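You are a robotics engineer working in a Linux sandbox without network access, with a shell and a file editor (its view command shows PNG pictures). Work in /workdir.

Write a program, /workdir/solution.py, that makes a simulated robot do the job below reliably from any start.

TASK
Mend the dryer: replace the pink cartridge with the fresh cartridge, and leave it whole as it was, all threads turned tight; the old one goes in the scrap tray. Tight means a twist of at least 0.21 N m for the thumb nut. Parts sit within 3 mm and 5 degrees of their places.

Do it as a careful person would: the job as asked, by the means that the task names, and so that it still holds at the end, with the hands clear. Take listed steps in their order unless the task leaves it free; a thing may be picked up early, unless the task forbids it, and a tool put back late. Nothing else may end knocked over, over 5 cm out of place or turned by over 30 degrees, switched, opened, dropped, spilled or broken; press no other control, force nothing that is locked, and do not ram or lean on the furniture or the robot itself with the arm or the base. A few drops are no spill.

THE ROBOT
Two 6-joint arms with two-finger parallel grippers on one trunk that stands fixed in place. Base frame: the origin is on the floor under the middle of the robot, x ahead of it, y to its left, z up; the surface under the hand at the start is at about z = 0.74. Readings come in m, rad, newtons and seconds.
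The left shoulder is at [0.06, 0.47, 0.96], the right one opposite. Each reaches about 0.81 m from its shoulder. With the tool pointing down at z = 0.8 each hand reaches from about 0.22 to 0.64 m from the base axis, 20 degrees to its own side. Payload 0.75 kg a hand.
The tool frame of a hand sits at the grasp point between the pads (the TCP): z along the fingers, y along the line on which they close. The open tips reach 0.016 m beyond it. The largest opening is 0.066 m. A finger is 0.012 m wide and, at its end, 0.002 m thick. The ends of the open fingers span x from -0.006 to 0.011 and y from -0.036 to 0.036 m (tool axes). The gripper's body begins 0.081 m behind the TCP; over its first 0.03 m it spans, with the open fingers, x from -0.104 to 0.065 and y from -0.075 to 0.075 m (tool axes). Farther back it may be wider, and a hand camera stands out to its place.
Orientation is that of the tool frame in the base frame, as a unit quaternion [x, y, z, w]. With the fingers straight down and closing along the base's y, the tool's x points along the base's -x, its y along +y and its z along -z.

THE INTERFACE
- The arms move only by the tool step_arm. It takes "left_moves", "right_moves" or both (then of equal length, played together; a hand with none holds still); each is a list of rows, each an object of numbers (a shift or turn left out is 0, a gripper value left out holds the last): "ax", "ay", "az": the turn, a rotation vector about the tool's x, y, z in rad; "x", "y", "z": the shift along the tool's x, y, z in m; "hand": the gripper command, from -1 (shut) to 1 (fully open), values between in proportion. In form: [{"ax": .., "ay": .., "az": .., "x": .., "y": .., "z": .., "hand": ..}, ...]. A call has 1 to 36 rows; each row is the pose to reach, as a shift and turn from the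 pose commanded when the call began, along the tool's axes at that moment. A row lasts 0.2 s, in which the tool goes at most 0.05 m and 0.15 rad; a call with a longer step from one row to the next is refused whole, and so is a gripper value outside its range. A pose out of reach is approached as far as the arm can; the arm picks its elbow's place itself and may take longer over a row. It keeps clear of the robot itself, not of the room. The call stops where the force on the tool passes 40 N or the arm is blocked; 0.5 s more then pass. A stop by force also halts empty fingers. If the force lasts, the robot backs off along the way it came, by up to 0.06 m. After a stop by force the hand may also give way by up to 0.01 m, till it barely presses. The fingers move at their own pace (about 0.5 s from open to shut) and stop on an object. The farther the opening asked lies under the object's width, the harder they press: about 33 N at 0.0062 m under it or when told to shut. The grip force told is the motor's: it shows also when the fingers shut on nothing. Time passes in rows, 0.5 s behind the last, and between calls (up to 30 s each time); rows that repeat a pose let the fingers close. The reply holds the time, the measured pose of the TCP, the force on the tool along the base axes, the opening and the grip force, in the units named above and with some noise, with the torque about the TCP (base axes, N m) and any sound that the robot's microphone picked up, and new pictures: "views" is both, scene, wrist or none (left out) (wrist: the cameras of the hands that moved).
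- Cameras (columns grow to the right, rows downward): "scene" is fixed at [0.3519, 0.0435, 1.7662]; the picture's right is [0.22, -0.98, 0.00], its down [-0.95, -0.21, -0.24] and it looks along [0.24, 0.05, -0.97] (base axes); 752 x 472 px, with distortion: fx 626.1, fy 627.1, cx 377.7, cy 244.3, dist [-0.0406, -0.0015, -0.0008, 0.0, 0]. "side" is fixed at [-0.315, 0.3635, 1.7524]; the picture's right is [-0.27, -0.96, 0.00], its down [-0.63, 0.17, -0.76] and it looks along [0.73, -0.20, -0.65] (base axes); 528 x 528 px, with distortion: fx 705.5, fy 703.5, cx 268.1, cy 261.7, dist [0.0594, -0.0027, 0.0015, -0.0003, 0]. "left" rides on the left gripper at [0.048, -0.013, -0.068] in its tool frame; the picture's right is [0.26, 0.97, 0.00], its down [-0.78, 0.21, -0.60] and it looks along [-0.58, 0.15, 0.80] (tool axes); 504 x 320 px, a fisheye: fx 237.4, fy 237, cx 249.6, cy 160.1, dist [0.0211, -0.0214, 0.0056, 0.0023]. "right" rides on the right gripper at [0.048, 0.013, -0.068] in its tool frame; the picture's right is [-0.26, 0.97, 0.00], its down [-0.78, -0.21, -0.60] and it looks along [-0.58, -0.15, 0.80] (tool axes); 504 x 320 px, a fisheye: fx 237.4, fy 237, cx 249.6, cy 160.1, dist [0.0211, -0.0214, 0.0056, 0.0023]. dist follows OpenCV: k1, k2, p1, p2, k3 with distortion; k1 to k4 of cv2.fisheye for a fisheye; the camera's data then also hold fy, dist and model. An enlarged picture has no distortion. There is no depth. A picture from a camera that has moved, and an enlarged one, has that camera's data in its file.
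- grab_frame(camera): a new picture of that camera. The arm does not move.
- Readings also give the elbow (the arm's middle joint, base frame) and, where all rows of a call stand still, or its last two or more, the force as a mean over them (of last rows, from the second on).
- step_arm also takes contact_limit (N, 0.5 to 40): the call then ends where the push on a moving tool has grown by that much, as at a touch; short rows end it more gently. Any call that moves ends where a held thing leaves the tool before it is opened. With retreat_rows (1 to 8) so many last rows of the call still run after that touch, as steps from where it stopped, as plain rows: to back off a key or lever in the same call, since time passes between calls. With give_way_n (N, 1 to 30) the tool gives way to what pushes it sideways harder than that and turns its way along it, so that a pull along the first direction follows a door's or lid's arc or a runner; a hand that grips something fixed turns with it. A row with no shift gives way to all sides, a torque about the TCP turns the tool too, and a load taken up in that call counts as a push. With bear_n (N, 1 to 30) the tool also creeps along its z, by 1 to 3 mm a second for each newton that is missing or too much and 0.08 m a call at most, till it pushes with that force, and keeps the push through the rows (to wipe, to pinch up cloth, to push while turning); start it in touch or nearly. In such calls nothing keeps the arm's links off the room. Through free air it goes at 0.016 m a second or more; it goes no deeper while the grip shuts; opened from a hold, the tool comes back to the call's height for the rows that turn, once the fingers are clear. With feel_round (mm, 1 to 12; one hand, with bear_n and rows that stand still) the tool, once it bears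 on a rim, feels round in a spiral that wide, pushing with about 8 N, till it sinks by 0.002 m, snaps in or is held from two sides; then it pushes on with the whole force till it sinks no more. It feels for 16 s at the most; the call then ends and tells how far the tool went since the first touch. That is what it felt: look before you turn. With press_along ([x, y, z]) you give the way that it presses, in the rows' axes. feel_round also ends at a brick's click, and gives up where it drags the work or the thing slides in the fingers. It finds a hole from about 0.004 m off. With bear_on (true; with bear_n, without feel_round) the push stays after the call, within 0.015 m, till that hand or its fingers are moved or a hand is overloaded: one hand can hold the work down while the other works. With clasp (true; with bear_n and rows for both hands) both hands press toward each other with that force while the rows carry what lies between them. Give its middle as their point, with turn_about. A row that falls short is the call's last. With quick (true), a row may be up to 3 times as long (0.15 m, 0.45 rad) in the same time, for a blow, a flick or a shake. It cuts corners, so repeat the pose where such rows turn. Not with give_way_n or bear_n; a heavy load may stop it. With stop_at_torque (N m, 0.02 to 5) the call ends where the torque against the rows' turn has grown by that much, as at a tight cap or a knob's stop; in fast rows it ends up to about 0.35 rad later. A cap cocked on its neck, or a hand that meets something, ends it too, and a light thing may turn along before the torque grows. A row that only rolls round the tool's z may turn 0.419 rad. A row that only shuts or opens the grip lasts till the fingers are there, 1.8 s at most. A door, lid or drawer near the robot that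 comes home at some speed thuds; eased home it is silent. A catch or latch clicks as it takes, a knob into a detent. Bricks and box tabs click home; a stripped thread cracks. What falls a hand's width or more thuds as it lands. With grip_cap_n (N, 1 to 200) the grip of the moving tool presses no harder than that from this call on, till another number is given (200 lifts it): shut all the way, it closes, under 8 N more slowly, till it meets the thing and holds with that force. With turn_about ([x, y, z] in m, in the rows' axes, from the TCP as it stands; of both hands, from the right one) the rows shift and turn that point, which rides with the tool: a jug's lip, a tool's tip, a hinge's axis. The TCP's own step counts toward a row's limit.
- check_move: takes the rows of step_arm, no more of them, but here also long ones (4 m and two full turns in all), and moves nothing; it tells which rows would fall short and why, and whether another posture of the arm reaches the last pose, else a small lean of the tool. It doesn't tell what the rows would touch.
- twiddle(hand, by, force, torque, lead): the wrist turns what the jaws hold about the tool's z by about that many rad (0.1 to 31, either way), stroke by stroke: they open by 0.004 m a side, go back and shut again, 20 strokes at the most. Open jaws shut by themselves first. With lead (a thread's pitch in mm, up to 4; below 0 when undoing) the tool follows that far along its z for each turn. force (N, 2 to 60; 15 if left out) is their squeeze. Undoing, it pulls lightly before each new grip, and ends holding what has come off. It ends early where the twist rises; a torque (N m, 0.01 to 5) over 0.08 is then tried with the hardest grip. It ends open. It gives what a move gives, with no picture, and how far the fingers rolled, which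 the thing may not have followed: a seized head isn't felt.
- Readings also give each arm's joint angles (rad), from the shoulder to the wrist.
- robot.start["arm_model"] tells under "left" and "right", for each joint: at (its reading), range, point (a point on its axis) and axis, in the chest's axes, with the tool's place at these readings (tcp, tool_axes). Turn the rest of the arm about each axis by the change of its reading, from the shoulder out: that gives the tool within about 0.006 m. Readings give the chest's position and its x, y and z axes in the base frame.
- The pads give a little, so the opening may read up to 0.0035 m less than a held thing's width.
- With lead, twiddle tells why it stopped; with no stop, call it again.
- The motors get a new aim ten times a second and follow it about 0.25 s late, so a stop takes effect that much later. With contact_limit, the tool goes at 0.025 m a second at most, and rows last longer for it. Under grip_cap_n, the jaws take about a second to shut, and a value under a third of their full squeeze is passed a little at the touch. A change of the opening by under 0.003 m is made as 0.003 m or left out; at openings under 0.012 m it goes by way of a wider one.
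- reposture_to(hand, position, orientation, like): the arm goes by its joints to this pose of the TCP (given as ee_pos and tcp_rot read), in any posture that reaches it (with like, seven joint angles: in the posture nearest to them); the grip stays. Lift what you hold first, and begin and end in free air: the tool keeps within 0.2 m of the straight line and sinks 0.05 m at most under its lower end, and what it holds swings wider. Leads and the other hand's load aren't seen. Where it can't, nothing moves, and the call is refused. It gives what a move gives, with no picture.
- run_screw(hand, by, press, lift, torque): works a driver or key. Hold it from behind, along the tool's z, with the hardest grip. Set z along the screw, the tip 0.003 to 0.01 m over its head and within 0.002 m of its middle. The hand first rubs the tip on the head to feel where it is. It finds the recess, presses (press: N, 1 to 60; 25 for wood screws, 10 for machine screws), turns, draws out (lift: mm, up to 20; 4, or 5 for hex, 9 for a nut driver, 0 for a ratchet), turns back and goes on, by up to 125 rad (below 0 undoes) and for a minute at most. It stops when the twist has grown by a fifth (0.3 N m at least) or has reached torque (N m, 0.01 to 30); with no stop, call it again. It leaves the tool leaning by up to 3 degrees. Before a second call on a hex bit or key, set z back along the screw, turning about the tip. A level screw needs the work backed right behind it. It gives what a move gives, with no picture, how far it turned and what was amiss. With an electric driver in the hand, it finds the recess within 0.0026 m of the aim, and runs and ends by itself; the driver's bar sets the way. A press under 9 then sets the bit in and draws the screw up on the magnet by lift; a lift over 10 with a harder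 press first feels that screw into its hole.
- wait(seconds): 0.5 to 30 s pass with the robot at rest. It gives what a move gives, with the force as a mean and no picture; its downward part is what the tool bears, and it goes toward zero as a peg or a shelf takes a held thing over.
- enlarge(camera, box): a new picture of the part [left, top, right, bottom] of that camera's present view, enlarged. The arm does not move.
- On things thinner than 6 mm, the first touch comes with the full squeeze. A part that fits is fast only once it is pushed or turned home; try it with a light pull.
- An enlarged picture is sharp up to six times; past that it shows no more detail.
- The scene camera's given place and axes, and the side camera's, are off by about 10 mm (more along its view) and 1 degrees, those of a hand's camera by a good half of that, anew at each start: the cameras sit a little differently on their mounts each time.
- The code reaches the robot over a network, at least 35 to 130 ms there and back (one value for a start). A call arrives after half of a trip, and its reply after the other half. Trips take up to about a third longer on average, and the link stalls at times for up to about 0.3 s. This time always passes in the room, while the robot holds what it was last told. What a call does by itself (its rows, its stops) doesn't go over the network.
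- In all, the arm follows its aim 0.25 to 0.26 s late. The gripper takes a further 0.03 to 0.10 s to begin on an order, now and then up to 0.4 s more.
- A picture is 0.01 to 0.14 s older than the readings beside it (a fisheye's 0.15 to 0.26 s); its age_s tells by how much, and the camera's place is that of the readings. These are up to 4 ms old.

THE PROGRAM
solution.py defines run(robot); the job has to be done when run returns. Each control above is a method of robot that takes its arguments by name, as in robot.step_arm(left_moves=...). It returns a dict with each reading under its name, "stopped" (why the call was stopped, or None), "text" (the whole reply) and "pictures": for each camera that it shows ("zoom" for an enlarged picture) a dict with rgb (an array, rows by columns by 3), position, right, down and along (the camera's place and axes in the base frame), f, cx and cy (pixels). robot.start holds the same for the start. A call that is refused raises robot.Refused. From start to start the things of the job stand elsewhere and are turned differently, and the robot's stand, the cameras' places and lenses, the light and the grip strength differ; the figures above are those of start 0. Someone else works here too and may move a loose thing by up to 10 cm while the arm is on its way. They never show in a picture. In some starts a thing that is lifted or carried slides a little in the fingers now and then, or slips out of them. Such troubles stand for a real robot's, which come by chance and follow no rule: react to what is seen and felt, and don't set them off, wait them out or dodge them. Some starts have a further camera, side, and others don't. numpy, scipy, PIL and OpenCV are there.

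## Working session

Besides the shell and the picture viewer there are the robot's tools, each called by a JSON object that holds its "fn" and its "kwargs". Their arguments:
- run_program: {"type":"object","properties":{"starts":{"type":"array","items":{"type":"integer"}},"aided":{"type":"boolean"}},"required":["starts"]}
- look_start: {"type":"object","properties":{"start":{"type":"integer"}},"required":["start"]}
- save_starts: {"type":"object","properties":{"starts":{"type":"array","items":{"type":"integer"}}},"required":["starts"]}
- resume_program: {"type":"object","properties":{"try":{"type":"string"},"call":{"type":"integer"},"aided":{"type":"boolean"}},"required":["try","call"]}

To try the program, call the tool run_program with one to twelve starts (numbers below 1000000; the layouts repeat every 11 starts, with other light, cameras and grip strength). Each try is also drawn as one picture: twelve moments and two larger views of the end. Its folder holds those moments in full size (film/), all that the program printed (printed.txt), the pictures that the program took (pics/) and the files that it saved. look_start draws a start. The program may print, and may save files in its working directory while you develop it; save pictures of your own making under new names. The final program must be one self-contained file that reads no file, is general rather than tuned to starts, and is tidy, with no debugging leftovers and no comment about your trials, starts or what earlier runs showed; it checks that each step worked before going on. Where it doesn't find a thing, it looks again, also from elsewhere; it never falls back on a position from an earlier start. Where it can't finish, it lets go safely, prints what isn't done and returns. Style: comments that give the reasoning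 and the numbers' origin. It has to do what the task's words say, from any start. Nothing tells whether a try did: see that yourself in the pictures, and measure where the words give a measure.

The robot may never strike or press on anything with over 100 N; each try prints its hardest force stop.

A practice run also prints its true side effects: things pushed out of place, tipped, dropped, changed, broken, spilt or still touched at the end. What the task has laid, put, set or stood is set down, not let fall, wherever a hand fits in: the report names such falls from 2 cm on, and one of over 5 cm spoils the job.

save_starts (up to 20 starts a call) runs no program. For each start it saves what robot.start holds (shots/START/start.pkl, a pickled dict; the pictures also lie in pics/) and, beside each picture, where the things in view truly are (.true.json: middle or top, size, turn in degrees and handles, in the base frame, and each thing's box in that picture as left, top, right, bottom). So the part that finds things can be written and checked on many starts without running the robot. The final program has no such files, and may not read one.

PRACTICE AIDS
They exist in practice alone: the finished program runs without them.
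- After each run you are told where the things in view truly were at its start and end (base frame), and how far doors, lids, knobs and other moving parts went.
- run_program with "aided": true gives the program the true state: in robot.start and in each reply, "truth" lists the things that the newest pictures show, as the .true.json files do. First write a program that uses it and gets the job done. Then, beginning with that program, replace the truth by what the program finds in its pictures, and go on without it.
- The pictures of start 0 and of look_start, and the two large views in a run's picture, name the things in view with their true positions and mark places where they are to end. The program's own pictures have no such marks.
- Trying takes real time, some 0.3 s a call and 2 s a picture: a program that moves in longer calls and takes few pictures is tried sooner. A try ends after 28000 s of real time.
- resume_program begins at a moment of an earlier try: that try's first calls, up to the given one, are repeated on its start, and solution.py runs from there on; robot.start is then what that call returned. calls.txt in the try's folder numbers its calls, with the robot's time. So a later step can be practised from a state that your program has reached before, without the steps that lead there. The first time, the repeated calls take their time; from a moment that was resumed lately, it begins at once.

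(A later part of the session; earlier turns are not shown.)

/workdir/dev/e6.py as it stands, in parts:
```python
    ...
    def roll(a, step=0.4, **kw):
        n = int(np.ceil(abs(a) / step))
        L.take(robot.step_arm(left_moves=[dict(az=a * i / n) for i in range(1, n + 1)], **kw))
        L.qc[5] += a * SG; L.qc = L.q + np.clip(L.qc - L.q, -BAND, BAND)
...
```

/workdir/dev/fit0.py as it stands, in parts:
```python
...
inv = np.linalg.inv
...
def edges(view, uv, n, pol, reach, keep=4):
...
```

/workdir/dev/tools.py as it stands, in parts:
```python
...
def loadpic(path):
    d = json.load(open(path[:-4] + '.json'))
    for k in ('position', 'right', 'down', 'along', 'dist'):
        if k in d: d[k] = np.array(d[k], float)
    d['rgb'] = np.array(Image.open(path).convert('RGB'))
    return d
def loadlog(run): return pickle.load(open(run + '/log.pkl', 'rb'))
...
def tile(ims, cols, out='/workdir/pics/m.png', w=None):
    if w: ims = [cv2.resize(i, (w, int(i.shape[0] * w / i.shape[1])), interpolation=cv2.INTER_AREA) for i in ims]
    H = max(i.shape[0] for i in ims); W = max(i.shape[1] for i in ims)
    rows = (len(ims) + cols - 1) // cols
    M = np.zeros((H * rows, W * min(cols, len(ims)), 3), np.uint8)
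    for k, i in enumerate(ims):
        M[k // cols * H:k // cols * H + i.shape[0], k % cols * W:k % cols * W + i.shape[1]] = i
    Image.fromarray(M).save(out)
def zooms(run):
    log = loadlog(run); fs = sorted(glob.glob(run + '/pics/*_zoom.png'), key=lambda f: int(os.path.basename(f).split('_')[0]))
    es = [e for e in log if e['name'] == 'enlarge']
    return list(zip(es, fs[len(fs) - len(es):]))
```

View /workdir/pics/m.png

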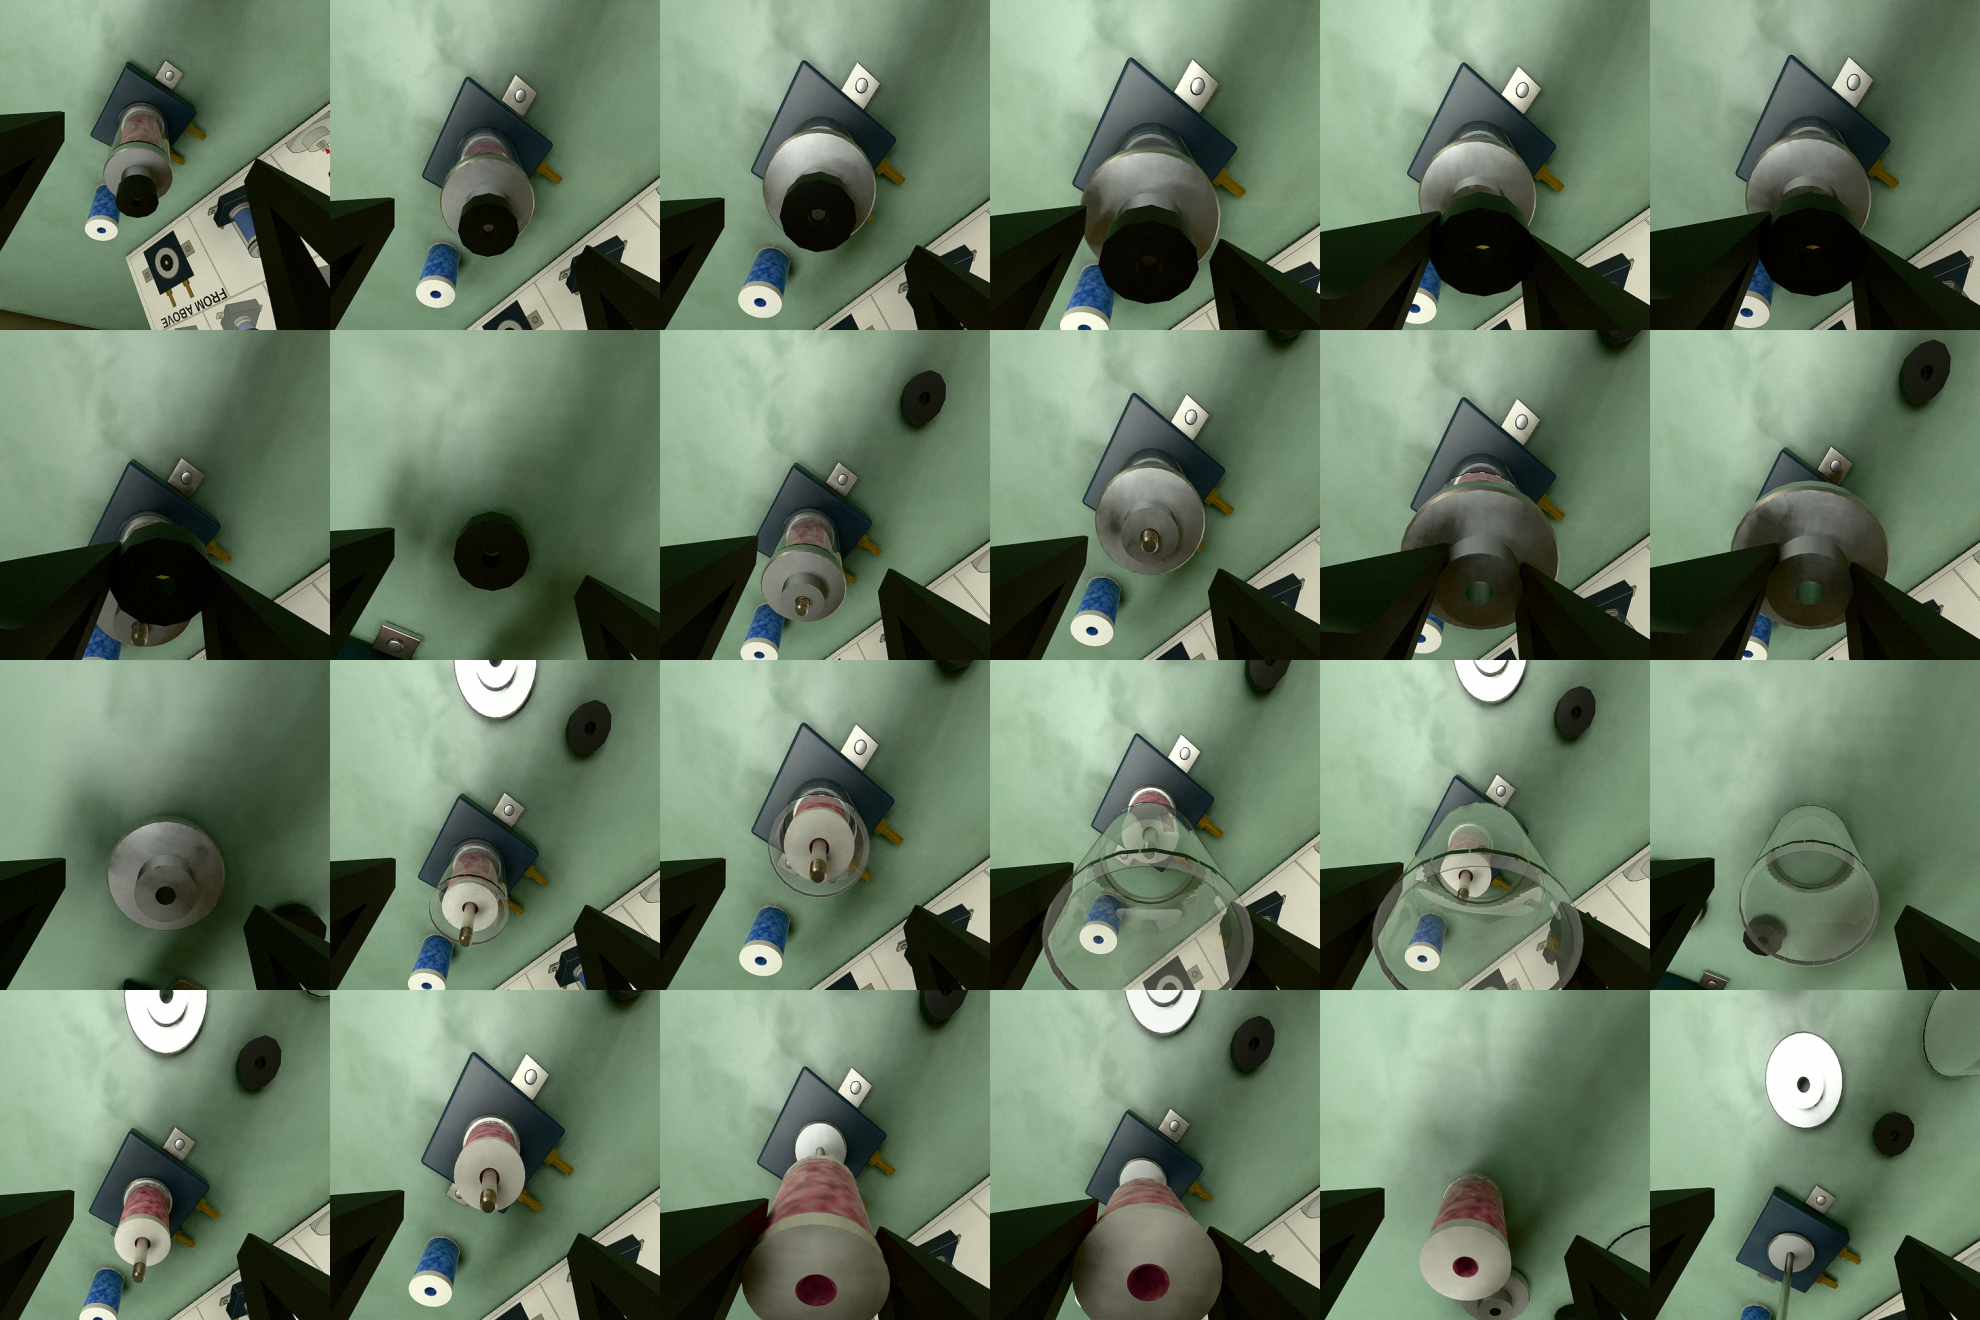

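```bash
cd /workdir/dev; cat > t5.py <<'E'
from tools import *
P='../runs/009_start0/pics/%03d_zoom.png'
ims=[loadpic(P%i)['rgb'] for i in (193,201,211,229,133,169)]
g=lambda im,k:(255*(im/255.)**k).astype(np.uint8)
ims[4]=g(ims[4],0.45); ims[5]=g(ims[5],0.6)
tile([cv2.resize(i,None,fx=1.3,fy=1.3,interpolation=cv2.INTER_CUBIC) for i in ims],3)
import pickle
s=pickle.load(open('../shots/0/start.pkl','rb'))
for k,v in s['arm_model']['left'].items(): print(k,v)
print({k:v for k,v in s['pictures']['left'].items() if k!='rgb'}); print(s.keys())
print({k:v for k,v in loadpic(P%193).items() if k!='rgb'})
E
python3 t5.py
```

```text
at [0.18937, 0.08814, 0.0, 1.44967, -0.00105, 1.62473, 0.18745]
range [[-3.05433, 3.05433], [-1.81514, 1.22173], [0.0, 0.0], [0.03491, 3.10669], [-3.05433, 3.05433], [-1.8326, 2.19911], [-3.05433, 3.05433]]
point [[0.06, 0.47, -0.048], [0.06, 0.47, 0.0], [0.06, 0.47, 0.0], [0.1442, 0.4539, 0.2936], [0.3405, 0.4162, 0.3002], [0.4387, 0.3974, 0.3035], [0.4365, 0.3979, 0.1988]]
axis [[0.0, 0.0, -1.0], [0.1883, 0.9821, 0.0], [0.0, 0.0, 0.0], [0.1883, 0.9821, 0.0], [-0.9816, 0.1882, -0.0331], [0.1883, 0.9821, 0.001], [0.0203, -0.005, 0.9998]]
slides [False, False, False, False, False, False, False]
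tcp [0.4347, 0.3984, 0.1038]
tool_axes [[-0.9998, 0.0011, 0.0195], [0.0012, 1.0, 0.0049], [-0.0195, 0.005, -0.9998]]
{'position': array([0.3879, 0.3862, 1.1322]), 'right': array([-0.2538,  0.9672,  0.0108]), 'down': array([0.7872, 0.2   , 0.5833]), 'along': array([ 0.5621,  0.1565, -0.8121]), 'f': 237.4, 'cx': 249.6, 'cy': 160.1, 'fy': 237.0, 'dist': array([ 0.0211, -0.0214,  0.0056,  0.0023]), 'model': 'fisheye', 'age_s': 0.183}
dict_keys(['stopped', 'text', 'clock', 'left_ee_pos', 'left_tcp_rot', 'left_ft_force', 'left_ft_torque', 'left_finger_gap', 'left_gripper_force', 'left_joint angles', 'left_elbow', 'right_ee_pos', 'right_tcp_rot', 'right_ft_force', 'right_ft_torque', 'right_finger_gap', 'right_gripper_force', 'right_joint angles', 'right_elbow', 'chest position', 'chest axes', 'pictures', 'arm_model'])
{'position': array([0.5103, 0.2462, 1.0018]), 'right': array([ 0.1855,  0.9821, -0.033 ]), 'down': array([ 0.8247, -0.1373,  0.5487]), 'along': array([ 0.5343, -0.1291, -0.8354]), 'f': 378.3, 'cx': 250.8, 'cy': 420.5, 'age_s': 0.175}
```

View /workdir/pics/m.png

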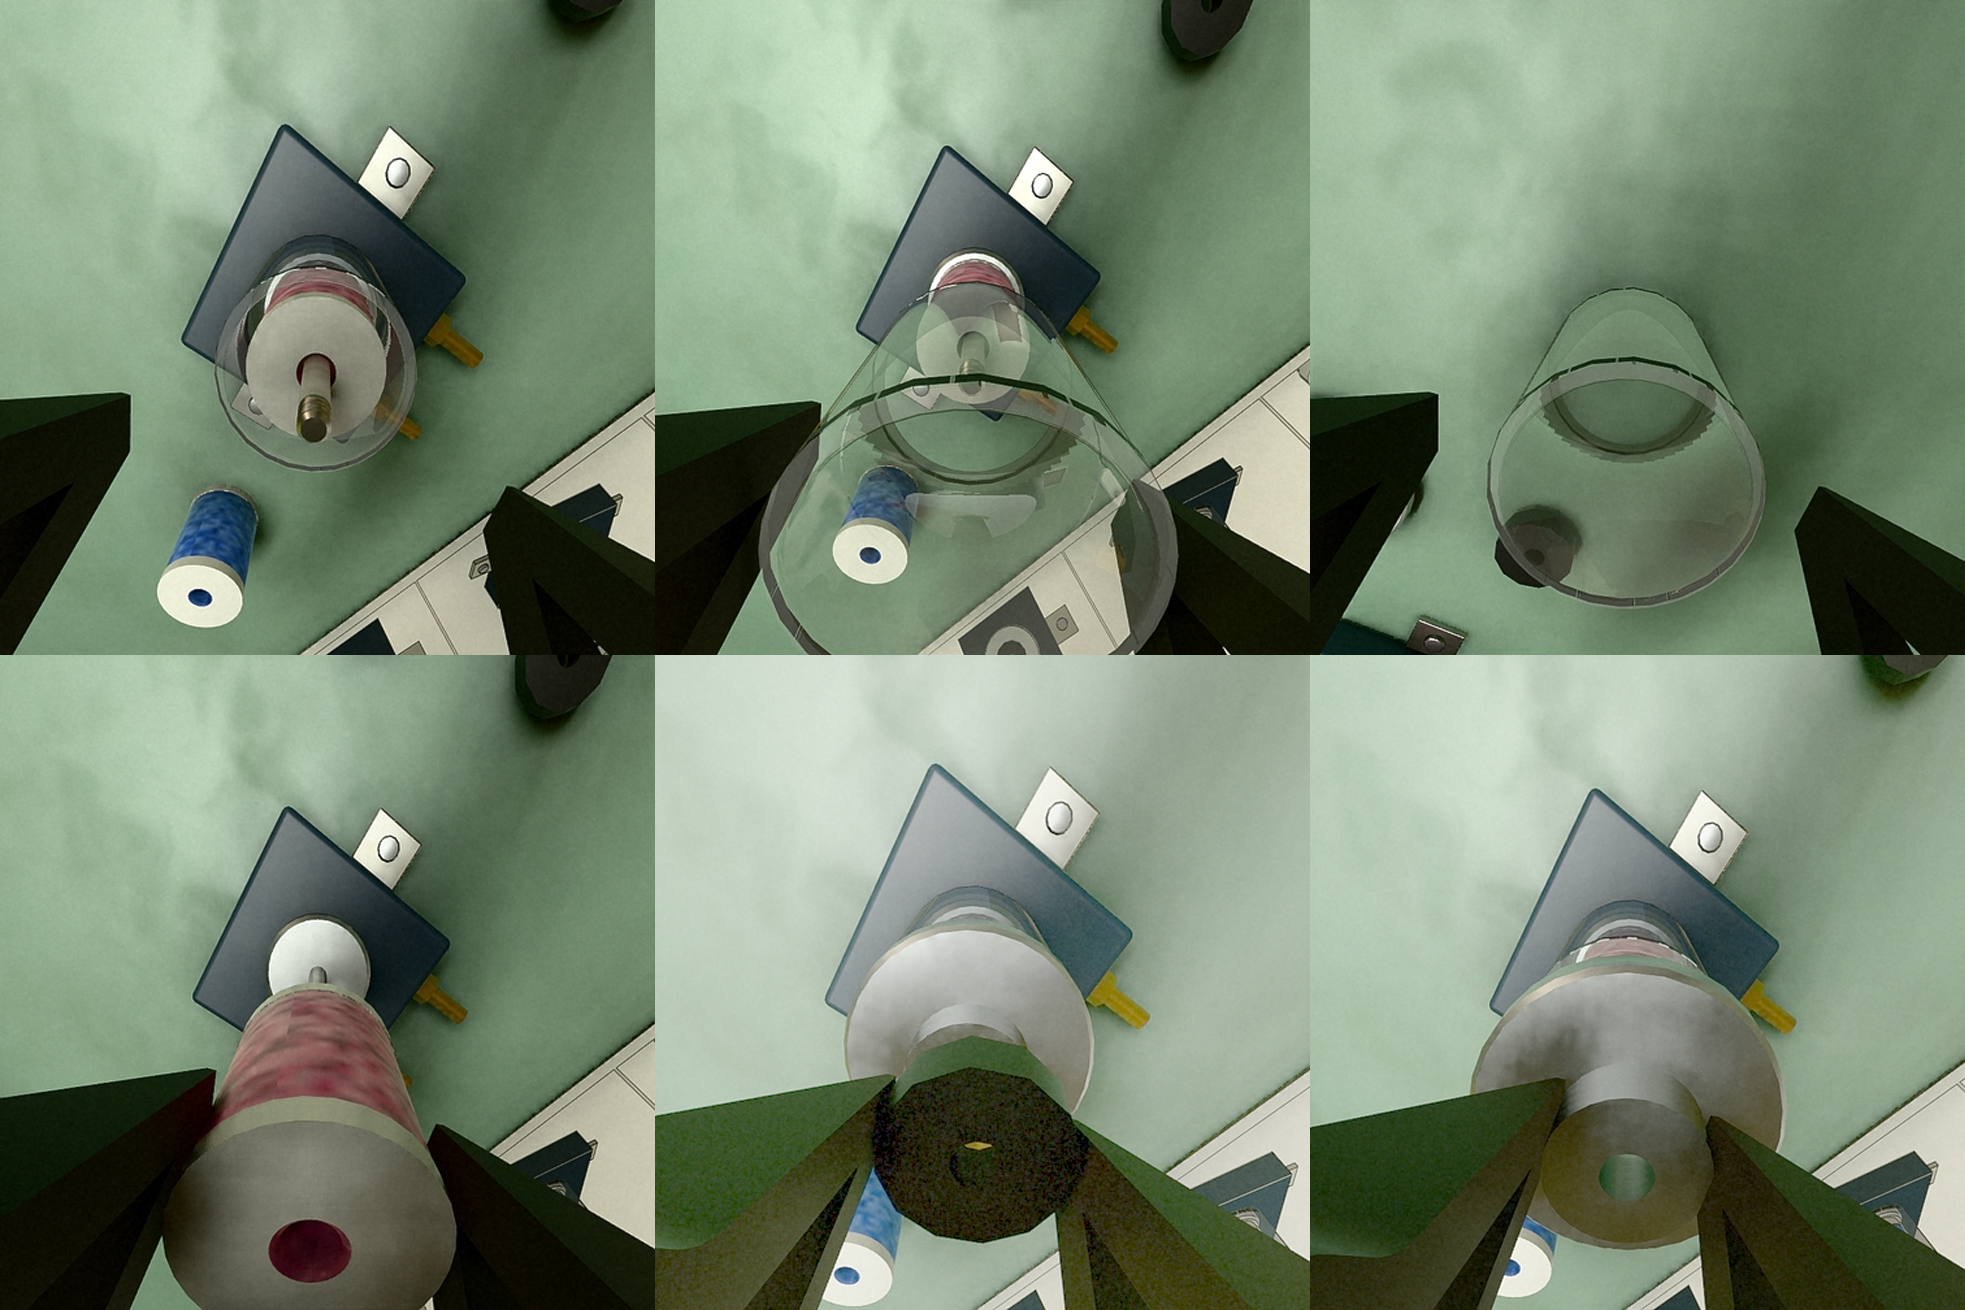

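```bash
mkdir -p /workdir/src && cd /workdir/src && cat > a_head.py <<'E'
"""Change the cartridge of the gas dryer.

Nut, lid and jacket come off the dryer's rod and are stood on free table; the pink
cartridge goes to the tray, the fresh one onto the rod, and the rest back on.

The arm's readings are millimetres and degrees off, far more than the play of the
parts on the rod.  So each grip and each fit is aimed with the hand's own camera:
the outline of a known shape is laid over the picture, and that tells where the
thing lies as seen from the fingers.  Lengths are in m and angles in rad, except
that shapes are written in mm.
"""
import itertools
from collections import namedtuple

import cv2
import numpy as np
from numpy.linalg import inv, norm
from scipy.spatial import ConvexHull
from scipy.spatial.transform import Rotation

UP = np.array([0.0, 0.0, 1.0])
TABLE_Z = 0.74  # from the robot's description; the first close look corrects it


class Trouble(Exception):
    """A step did not work out; the text says which."""


# ---------------------------------------------------------------- poses

def frame(rotation=None, position=(0, 0, 0)):
    pose = np.eye(4)
    if rotation is not None:
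        pose[:3, :3] = rotation
    pose[:3, 3] = position
    return pose


def turn(vector):
    return cv2.Rodrigues(np.asarray(vector, float))[0]


def turn_vector(rotation):
    return Rotation.from_matrix(rotation).as_rotvec()


def twist(step):
    """The pose for six numbers: a shift and a rotation vector."""
    return frame(turn(step[3:]), step[:3])


def untwist(pose):
    return np.r_[pose[:3, 3], turn_vector(pose[:3, :3])]


def apply(pose, points):
    return points @ pose[:3, :3].T + pose[:3, 3]


def moved(pose, shift):
    return frame(pose[:3, :3], pose[:3, 3] + shift)


def carry_over(pose):
    """The matrix that takes a small twist from the frame at pose to the outer frame."""
    rotation = pose[:3, :3]
    lever = np.cross(pose[:3, 3], rotation.T).T
    return np.block([[rotation, lever], [np.zeros((3, 3)), rotation]])


def spread(*deviations):
    return np.diag(np.square(deviations))


def angle_between(a, b):
    return np.arctan2(norm(np.cross(a, b)), np.dot(a, b))


def swing(a, b):
    """The least rotation that takes the direction a to b."""
    axis = np.cross(a, b)
    return turn(axis / max(norm(axis), 1e-9) * angle_between(a, b))


E
cat > b_shapes.py <<'E'
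# ---------------------------------------------------------------- shapes

# An ink tells how the inside of a piece differs from what lies around it, as weights
# of red, green and blue.  ANY takes each change of colour, as bare metal and glass need.
ANY, DARK, LIGHT = (0, 0, 0), (-0.33, -0.33, -0.33), (0.33, 0.33, 0.33)
BLUE, PINK, YELLOW = (-0.7, 0, 0.7), (0.7, -0.7, 0), (0.5, 0, -0.5)


class Piece:
    """A convex solid or a flat face, given in mm.  With no ink, it is not looked for."""

    def __init__(self, points, ink=None, clear=False):
        self.points = np.asarray(points, float) / 1000
        self.ink = ink
        flat = np.linalg.matrix_rank(self.points - self.points[0], 1e-6) < 3
        self.faces = None if flat else np.unique(ConvexHull(self.points).equations.round(7), axis=0)
        self.opaque = not flat and not clear
        self.cut = np.zeros(len(self.points), bool)  # corners where the real thing goes on

    def hides(self, points, eye, slack):
        """Which points lie behind this piece, shrunk by slack, as seen from the eye."""
        outside = self.faces[:, :3] @ eye + self.faces[:, 3] + slack
        closing = (points - eye) @ self.faces[:, :3].T
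        with np.errstate(divide="ignore", invalid="ignore"):
            at = -outside / closing
        enters = np.where(closing < 0, at, 0).max(1).clip(0)
        leaves = np.where(closing > 0, at, 1).min(1).clip(max=1)
        return enters < leaves

    def distance(self, points):
        return (points @ self.faces[:, :3].T + self.faces[:, 3]).max(1)


def lathe(profile, ink=None, sides=48, clear=False):
    """A round piece about z, from (radius, height) pairs; a single pair makes a disc."""
    angles = np.arange(sides) * 2 * np.pi / sides
    return Piece([(r * np.cos(a), r * np.sin(a), z) for r, z in profile for a in angles], ink, clear)


def block(xs, ys, zs, ink=None, rounding=0.0):
    corners = np.array(list(itertools.product(xs, ys, zs)), float)
    ways = np.array([w for w in itertools.product((-1, 0, 1), repeat=3) if any(w)], float)
    ways /= norm(ways, axis=1)[:, None]
    points = []
    for corner in corners:
        out = np.sign(corner - corners.mean(0))
        points.extend(corner + rounding * (ways[(ways * out >= 0).all(1)] - out))
    return Piece(np.unique(points, axis=0), ink)


def fingers(gap, whole=False):
    """The fingers in the tool frame: their last 26 mm, which are plain wedges and were
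    measured in the hand camera's picture, or a hull that holds them up to the body."""
    root = ([(x, y, -75) for x in (-26, 26) for y in (6, 40)] if whole
            else [(x, y, -10) for x in (-8.8, 15.3) for y in (2.7, 13.3)])
    wedge = np.array([(x, y, 16) for x in (0.3, 10.3) for y in (0, 1.6)] + root) + (0, gap * 500, 0)
    pair = [Piece(wedge * (1, side, 1), DARK) for side in (1, -1)]
    for finger in pair:
        finger.cut[4:] = True
    return pair


def cartridge(ink):
    return [lathe([(19.9, 0), (19.9, 5)], ANY), lathe([(19.4, 5), (19.4, 70)], ink),
            lathe([(19.9, 70), (19.9, 75)], ANY), lathe([(19.9, 75)], ANY), lathe([(5.5, 75)], ink)]


# All shapes stand on z = 0.  Their sizes were measured in enlarged pictures.
NUT = [lathe([(16, 0), (16, 16)], DARK, sides=12), lathe([(16, 16)], ANY, sides=12)]
LID = [lathe([(23, 0), (24.5, 2), (24.5, 6)]), lathe([(28.9, 6), (28.9, 13), (27.9, 14)], ANY),
       lathe([(12.9, 14), (12.9, 28)], ANY), lathe([(12.9, 28)], ANY), lathe([(4.5, 28)], ANY)]
JACKET = [lathe([(27.9, 0), (27.9, 90)], ANY, clear=True), lathe([(27.9, 90)], ANY), lathe([(24.9, 90)], ANY)]
BASE = [block((-45, 45), (-45, 45), (0, 24), DARK, rounding=2),
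        block((45, 67), (-11, 11), (0, 3), ANY), block((-67, -45), (-11, 11), (0, 3), ANY),
        lathe([(24.5, 24), (24.5, 29), (23, 31)], ANY), lathe([(4, 31), (4, 145), (3, 146)], ANY)]
ROD_TOP = 0.146


E
cat > c_vision.py <<'E'
# ---------------------------------------------------------------- laying a shape over a picture

Outline = namedtuple("Outline", "points normals inks")
Fit = namedtuple("Fit", "pose spread score")  # pose: of the shape in the camera's frame


class View:
    """An enlarged picture, which is free of distortion."""

    def __init__(self, picture):
        self.rgb = picture["rgb"].astype(np.float32)
        self.size = np.array(self.rgb.shape[1::-1])
        self.f, self.centre = picture["f"], np.array([picture["cx"], picture["cy"]])
        axes = np.column_stack([picture["right"], picture["down"], picture["along"]])
        self.pose = frame(Rotation.from_matrix(axes).as_matrix(), picture["position"])
        # Divided by the brightness around it, an edge counts the same in light and shade;
        # the 30 grey levels keep the grain of black areas from counting as edges.
        light = cv2.GaussianBlur(self.rgb.mean(2), (0, 0), 25)[..., None] + 30
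        self.sharp = cv2.GaussianBlur(self.rgb, (0, 0), 0.8) / light
        self.soft = cv2.GaussianBlur(self.sharp, (0, 0), 2.0)

    def project(self, points):
        return self.f * points[..., :2] / points[..., 2:] + self.centre

    def ray(self, pixels):
        flat = (np.asarray(pixels, float) - self.centre) / self.f
        return np.concatenate([flat, np.ones_like(flat[..., :1])], -1)

    def on_level(self, pixels, z):
        """Where the rays of these pixels meet the level plane at height z."""
        rays = self.ray(pixels) @ self.pose[:3, :3].T
        return self.pose[:3, 3] + rays * (z - self.pose[2, 3]) / rays[..., 2:]


def sample(image, pixels):
    pixels = pixels.astype(np.float32)
    return cv2.remap(image, pixels[..., 0], pixels[..., 1], cv2.INTER_LINEAR, borderMode=cv2.BORDER_REPLICATE)


def outline(view, shape, pose, blockers, spacing=5.0):
    """Points along the visible rims of a shape, with the outward direction in the picture.
    Blockers are (pose, shape) pairs, in the camera's frame too, that may stand in front."""
    found = [np.zeros((0, 8))]
    for piece in shape:
        corners = apply(pose, piece.points)
        if piece.ink is None or corners[:, 2].min() < 0.01:
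            continue
        pixels = view.project(corners)
        first = cv2.convexHull(pixels.astype(np.float32), returnPoints=False)[:, 0]
        second = np.roll(first, -1)
        sides = pixels[second] - pixels[first]
        ends = np.r_[0, np.cumsum(norm(sides, axis=1))]
        along = np.arange(spacing / 2, ends[-1], spacing)
        side = np.searchsorted(ends, along) - 1
        a, b, length = first[side], second[side], np.diff(ends)[side]
        share = (along - ends[side]) / length
        share = share * corners[a, 2] / (share * corners[a, 2] + (1 - share) * corners[b, 2])
        points = piece.points[a] + share[:, None] * (piece.points[b] - piece.points[a])
        at = view.project(apply(pose, points))
        seen = ((at > 3) & (at < view.size - 4)).all(1) & ~(piece.cut[a] & piece.cut[b])
        normals = np.c_[sides[side, 1], -sides[side, 0]] / length[:, None]
        found.append(np.c_[points, normals, np.tile(piece.ink, (len(points), 1))][seen])
    found = np.vstack(found)
    # A shape's own pieces are shrunk so as not to hide their rims; others are grown for safety.
    for where, pieces, slack in [(pose, shape, 0.0003)] + [(*blocker, -0.001) for blocker in blockers]:
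        to_blocker = inv(where)
        for piece in pieces:
            if piece.opaque:
                found = found[~piece.hides(apply(to_blocker @ pose, found[:, :3]), to_blocker[:3, 3], slack)]
    return Outline(found[:, :3], found[:, 3:5], found[:, 5:])


def contrast(inside, outside, inks):
    step = inside - outside
    inked = np.einsum("ijk,ik->ij", step, inks).clip(0)
    return np.where(inks.any(1)[:, None], inked, np.sqrt(np.einsum("ijk,ijk->ij", step, step)) / 1.5)


def edges_across(view, pixels, rim, reach):
    """For each point of a rim, the four best edges within reach px: offset and merit (0 to 1)."""
    offsets = np.arange(-reach - 1, reach + 1.01, 0.5)
    across = pixels[:, None] + rim.normals[:, None] * offsets[:, None]
    tangent = (rim.normals[:, ::-1] * (-1, 1))[:, None]
    colours = sum(sample(view.sharp, across + tangent * k) for k in (-1.5, 0, 1.5)) / 3
    strength = contrast(colours[:, :-2], colours[:, 2:], rim.inks)
    before, here, after = strength[:, :-2], strength[:, 1:-1], strength[:, 2:]
    # A step of 5 % counts half: that is about twice the grain.
    merit = ((here >= after) & (here > before)) * here**2 / (here**2 + 0.05**2) * (1 + np.tanh(here / 0.3)) / 2
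    peak = offsets[2:-2] + 0.25 * ((before - after) / np.minimum(before - 2 * here + after, -1e-6)).clip(-1, 1)
    best = np.argsort(-merit, axis=1)[:, :4]
    return np.take_along_axis(peak, best, 1), np.take_along_axis(merit, best, 1)


def slide(view, shape, pose, blockers, reach):
    """Slides the outline over the picture by up to reach px: the best (merit, pose)."""
    rim = outline(view, shape, pose, blockers, 7.0)
    if len(rim.points) < 12:
        return 0.0, pose
    rim = Outline(*(values[::len(values) // 120 + 1] for values in rim))
    pixels = view.project(apply(pose, rim.points))
    shifts = np.array(list(itertools.product(np.arange(-reach, reach + 1, 3.0), repeat=2)))
    at, out = pixels[:, None] + shifts, rim.normals[:, None] * 2.5
    merit = np.tanh(contrast(sample(view.soft, at - out), sample(view.soft, at + out), rim.inks) / 0.15).mean(0)
    middle = pixels.mean(0)
    return merit.max(), frame(swing(view.ray(middle), view.ray(middle + shifts[merit.argmax()]))) @ pose


def snap(view, shape, pose, blockers, expected, doubt):
    """Draws the outline onto the picture's edges, from 8 px off down to less than one.
    The expected pose and its covariance settle whatever the edges leave open."""
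    stiffness = inv(doubt)
    for width in (8, 4, 2, 1, 0.7):
        rim = outline(view, shape, pose, blockers)
        if len(rim.points) < 15:
            return Fit(pose, doubt, 0.0)
        points = apply(pose, rim.points)
        offsets, merit = edges_across(view, view.project(points), rim, 3 * width + 2)
        pull = np.c_[rim.normals, -(rim.normals * points[:, :2]).sum(1) / points[:, 2]] * view.f / points[:, 2:]
        pull = pull @ pose[:3, :3]
        slope = np.c_[pull, np.cross(rim.points, pull)]
        astray, step = untwist(inv(expected) @ pose), np.zeros(6)
        for narrowing in np.linspace(1.3, 0.8, 6):
            like = merit * np.exp(-0.5 * ((offsets - (slope @ step)[:, None]) / (width * narrowing))**2)
            weight = like / (like.sum(1, keepdims=True) + 0.1) / (1 + width**2 / 2)
            firmness = slope.T @ (slope * weight.sum(1)[:, None]) + stiffness
            step = np.linalg.solve(firmness, slope.T @ (weight * offsets).sum(1) - stiffness @ astray)
        pose = pose @ twist(step)
    support = (merit * np.exp(-0.5 * (offsets - (slope @ step)[:, None])**2)).max(1)
    astray += step
    # The score is the share of the outline that lies on edges, less a little for straying.
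    return Fit(pose, inv(firmness), support.sum() / (len(support) + 5) - 0.004 * astray @ stiffness @ astray)


def match(view, shape, expected, doubt, blockers=(), tries=8, reach=30):
    """The best fit from the expected pose and from poses scattered around it."""
    scatter = np.random.default_rng(0).normal(size=(tries, 6)) @ np.linalg.cholesky(doubt).T
    starts = [expected] + [expected @ twist(step) for step in scatter]
    slid = sorted((slide(view, shape, start, blockers, reach) for start in starts), key=lambda s: -s[0])
    starts = [expected] + [pose for _, pose in slid[:5]]
    return max((snap(view, shape, start, blockers, expected, doubt) for start in starts), key=lambda f: f.score)


E
cd ../dev; cat > lib.py <<'E'
import sys, glob, time
from tools import *
for f in sorted(glob.glob('/workdir/src/[a-f]_*.py')): exec(compile(open(f).read(), f, 'exec'))
def draw(view, shape, pose, blockers=(), img=None, z=1.0, gamma=0.7):
    if img is None: img = cv2.resize((255*(view.rgb/255)**gamma).astype(np.uint8), None, fx=z, fy=z, interpolation=cv2.INTER_CUBIC)
    rim = outline(view, shape, pose, blockers)
    if not len(rim.points): return img
    px = view.project(apply(pose, rim.points)); o, m = edges_across(view, px, rim, 4)
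    s = (m*np.exp(-.5*o**2)).max(1)
    for q, w in zip(px, s):
        cv2.circle(img, tuple(np.round(((q+.5)*z-.5)*8).astype(int)), 8, (0,255,0) if w>.3 else (255,0,0), -1, cv2.LINE_AA, 3)
    return img
E
cat > t6.py <<'E'
from lib import *
log=loadlog('../runs/009_start0'); P='../runs/009_start0/pics/%03d_zoom.png'
def state(n):
    e=[e for e in log if e['n']<n and 'left_ee_pos' in e['rep']][-1]['rep']
    return frame(Rotation.from_quat(e['left_tcp_rot']).as_matrix(), e['left_ee_pos']), e['left_finger_gap']
zs={int(os.path.basename(f)[:3]):e['n'] for e,f in zooms('../runs/009_start0')}
V=View(loadpic(P%2)); R,g=state(zs[2]); eye=inv(R)@V.pose
t=time.time(); f=match(V,fingers(g),inv(eye),spread(.006,.006,.006,.004,.004,.004),reach=45); print(f.score,(inv(f.pose)-eye)[:3,3]*1000,time.time()-t); eye=inv(f.pose)
flip=frame(turn([0,np.pi,0]))
ims=[]; out={}
for n,shape,z in ((133,NUT,.019),(136,NUT,.019),(169,LID,.033),(172,LID,.033),(201,JACKET,.081),(204,JACKET,.081),(229,cartridge(PINK),.067),(232,cartridge(PINK),.067)):
    V=View(loadpic(P%n)); R,g=state(zs[n]); G=moved(flip,(0,0,z)); A=carry_over(inv(G)@frame(None,(0,0,.012)))
    C=A@spread(.003,.001,.003,.02,.08,.2)@A.T; bl=[(inv(eye),fingers(g,True))]
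    t=time.time(); f=match(V,shape,inv(eye)@G,C,bl); H=eye@f.pose
    print(n,'%.2f'%f.score,(H[:3,3]*1000).round(2),np.degrees(H[:2,2]).round(2),'sd',(np.sqrt(np.diag(f.spread))*[1e3,1e3,1e3,57,57,57]).round(2),'%.1fs'%(time.time()-t))
    ims.append(draw(V,shape,f.pose,bl)); out[n]=(f.pose,bl,C)
tile(ims,4); pickle.dump((eye,{n:o[0] for n,o in out.items()}),open('held.pkl','wb'))
E
python3 t6.py
```

```text
0.780400084057626 [-3.4961  2.2592  6.0002] 0.21366143226623535
133 0.53 [ 5.83 -0.18 17.99] [-1.87  0.17] sd [0.15 0.09 0.15 0.35 0.3  0.62] 0.2s
136 0.49 [ 3.34  0.19 20.32] [ 2.53 -0.34] sd [0.12 0.08 0.14 0.37 0.33 0.66] 0.2s
169 0.33 [ 1.66  0.05 31.63] [-1.57 -0.4 ] sd [0.06 0.07 0.08 0.23 0.17 1.47] 0.3s
172 0.30 [ 0.91 -0.17 30.28] [ 4.26 -0.6 ] sd [0.06 0.09 0.09 0.24 0.16 1.62] 0.3s
201 0.54 [-3.47  1.41 79.31] [ 2.72 -0.88] sd [0.07 0.09 0.04 0.07 0.05 0.59] 0.4s
204 0.53 [-3.4   1.13 79.29] [ 2.69 -0.7 ] sd [0.07 0.1  0.04 0.07 0.05 0.59] 0.3s
229 0.43 [-2.53 -0.03 63.6 ] [ 1.68 -0.23] sd [0.07 0.07 0.06 0.06 0.05 1.38] 0.4s
232 0.47 [-13.48  -0.02  62.2 ] [12.17 -0.3 ] sd [0.07 0.09 0.06 0.08 0.06 1.27] 0.3s
```

View /workdir/pics/m.png

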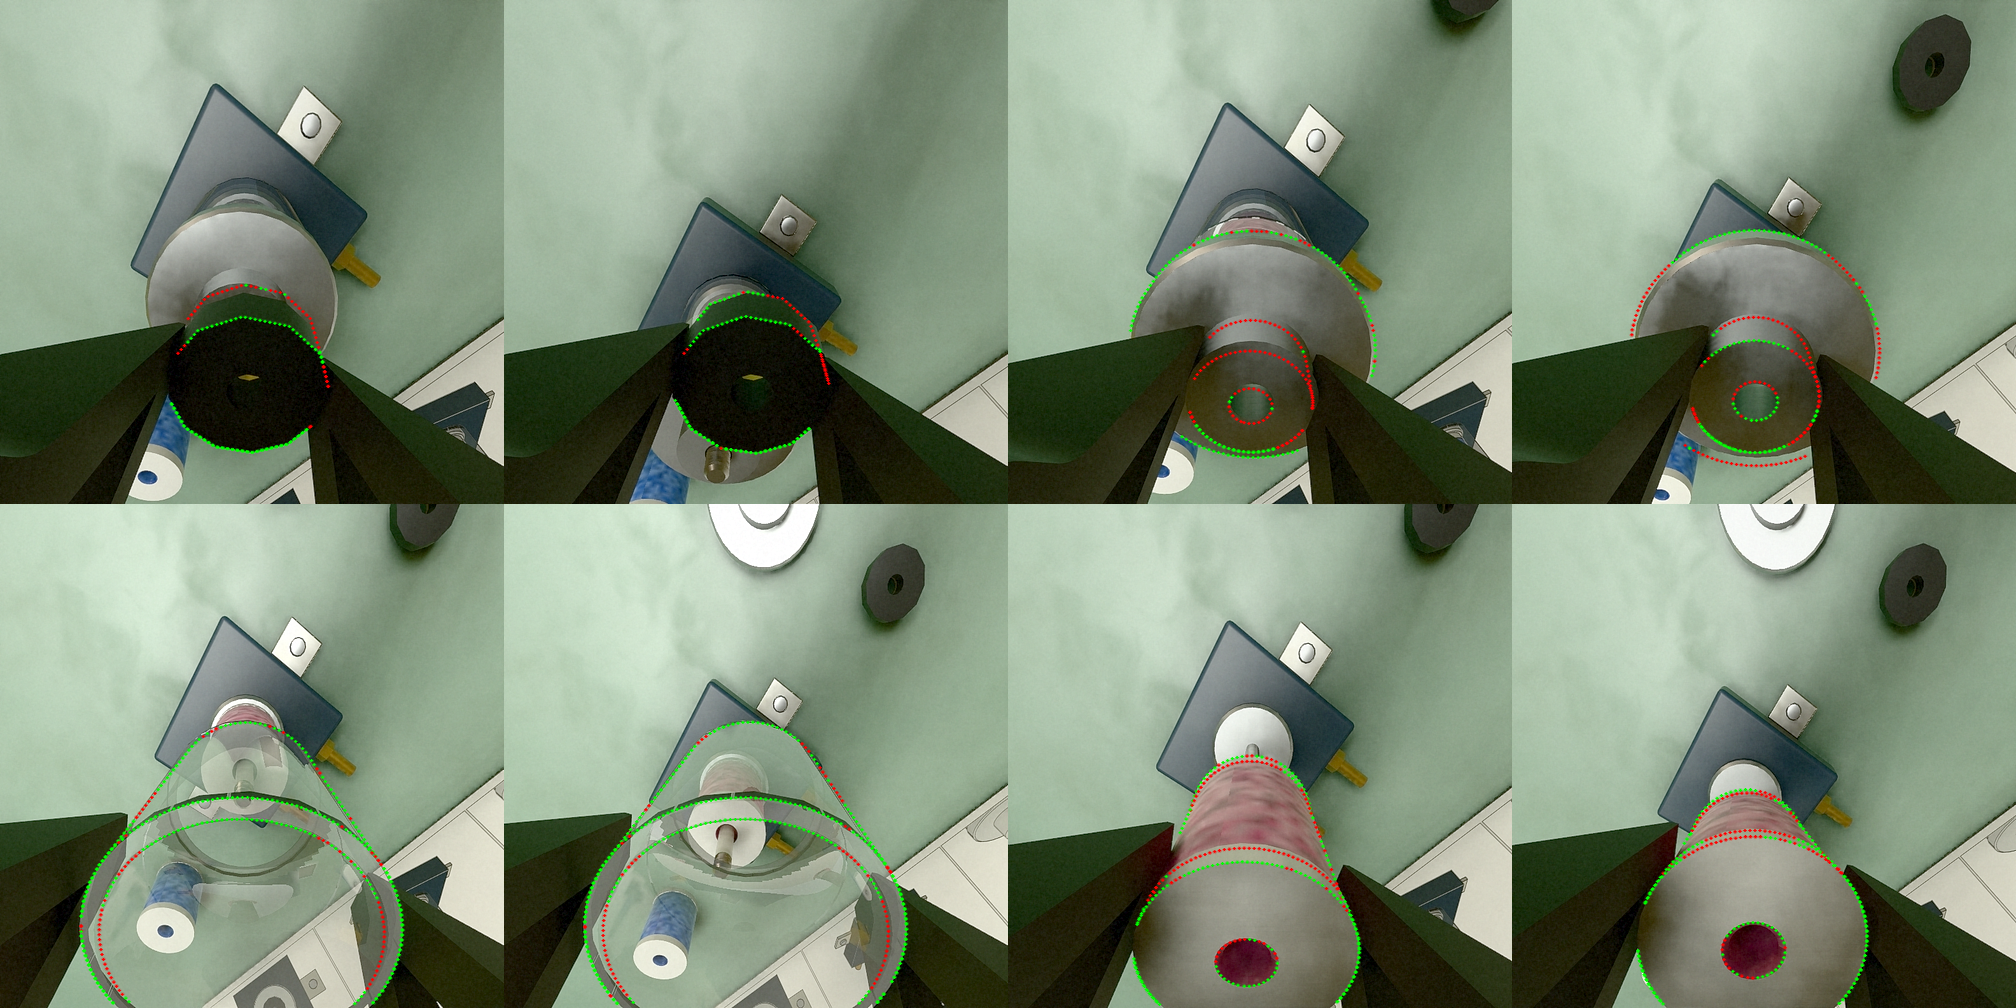

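```bash
cd /workdir/dev; cat > t5.py <<'E'
from tools import *
P='../runs/009_start0/pics/%03d_zoom.png'
def crop(n,x,y,w,k):
    im=loadpic(P%n)['rgb']; im=im[max(0,y-w):y+w,max(0,x-w):x+w]
    return cv2.resize((255*(im/255.)**k).astype(np.uint8),(600,600),interpolation=cv2.INTER_CUBIC)
tile([crop(143,245,335,80,.45),crop(148,402,105,60,.5),crop(179,252,325,110,.8),crop(144,264,300,90,.5),crop(180,264,290,110,.9),crop(240,264,264,130,.9)],3)
E
python3 t5.py
```

```text
(no output)
```

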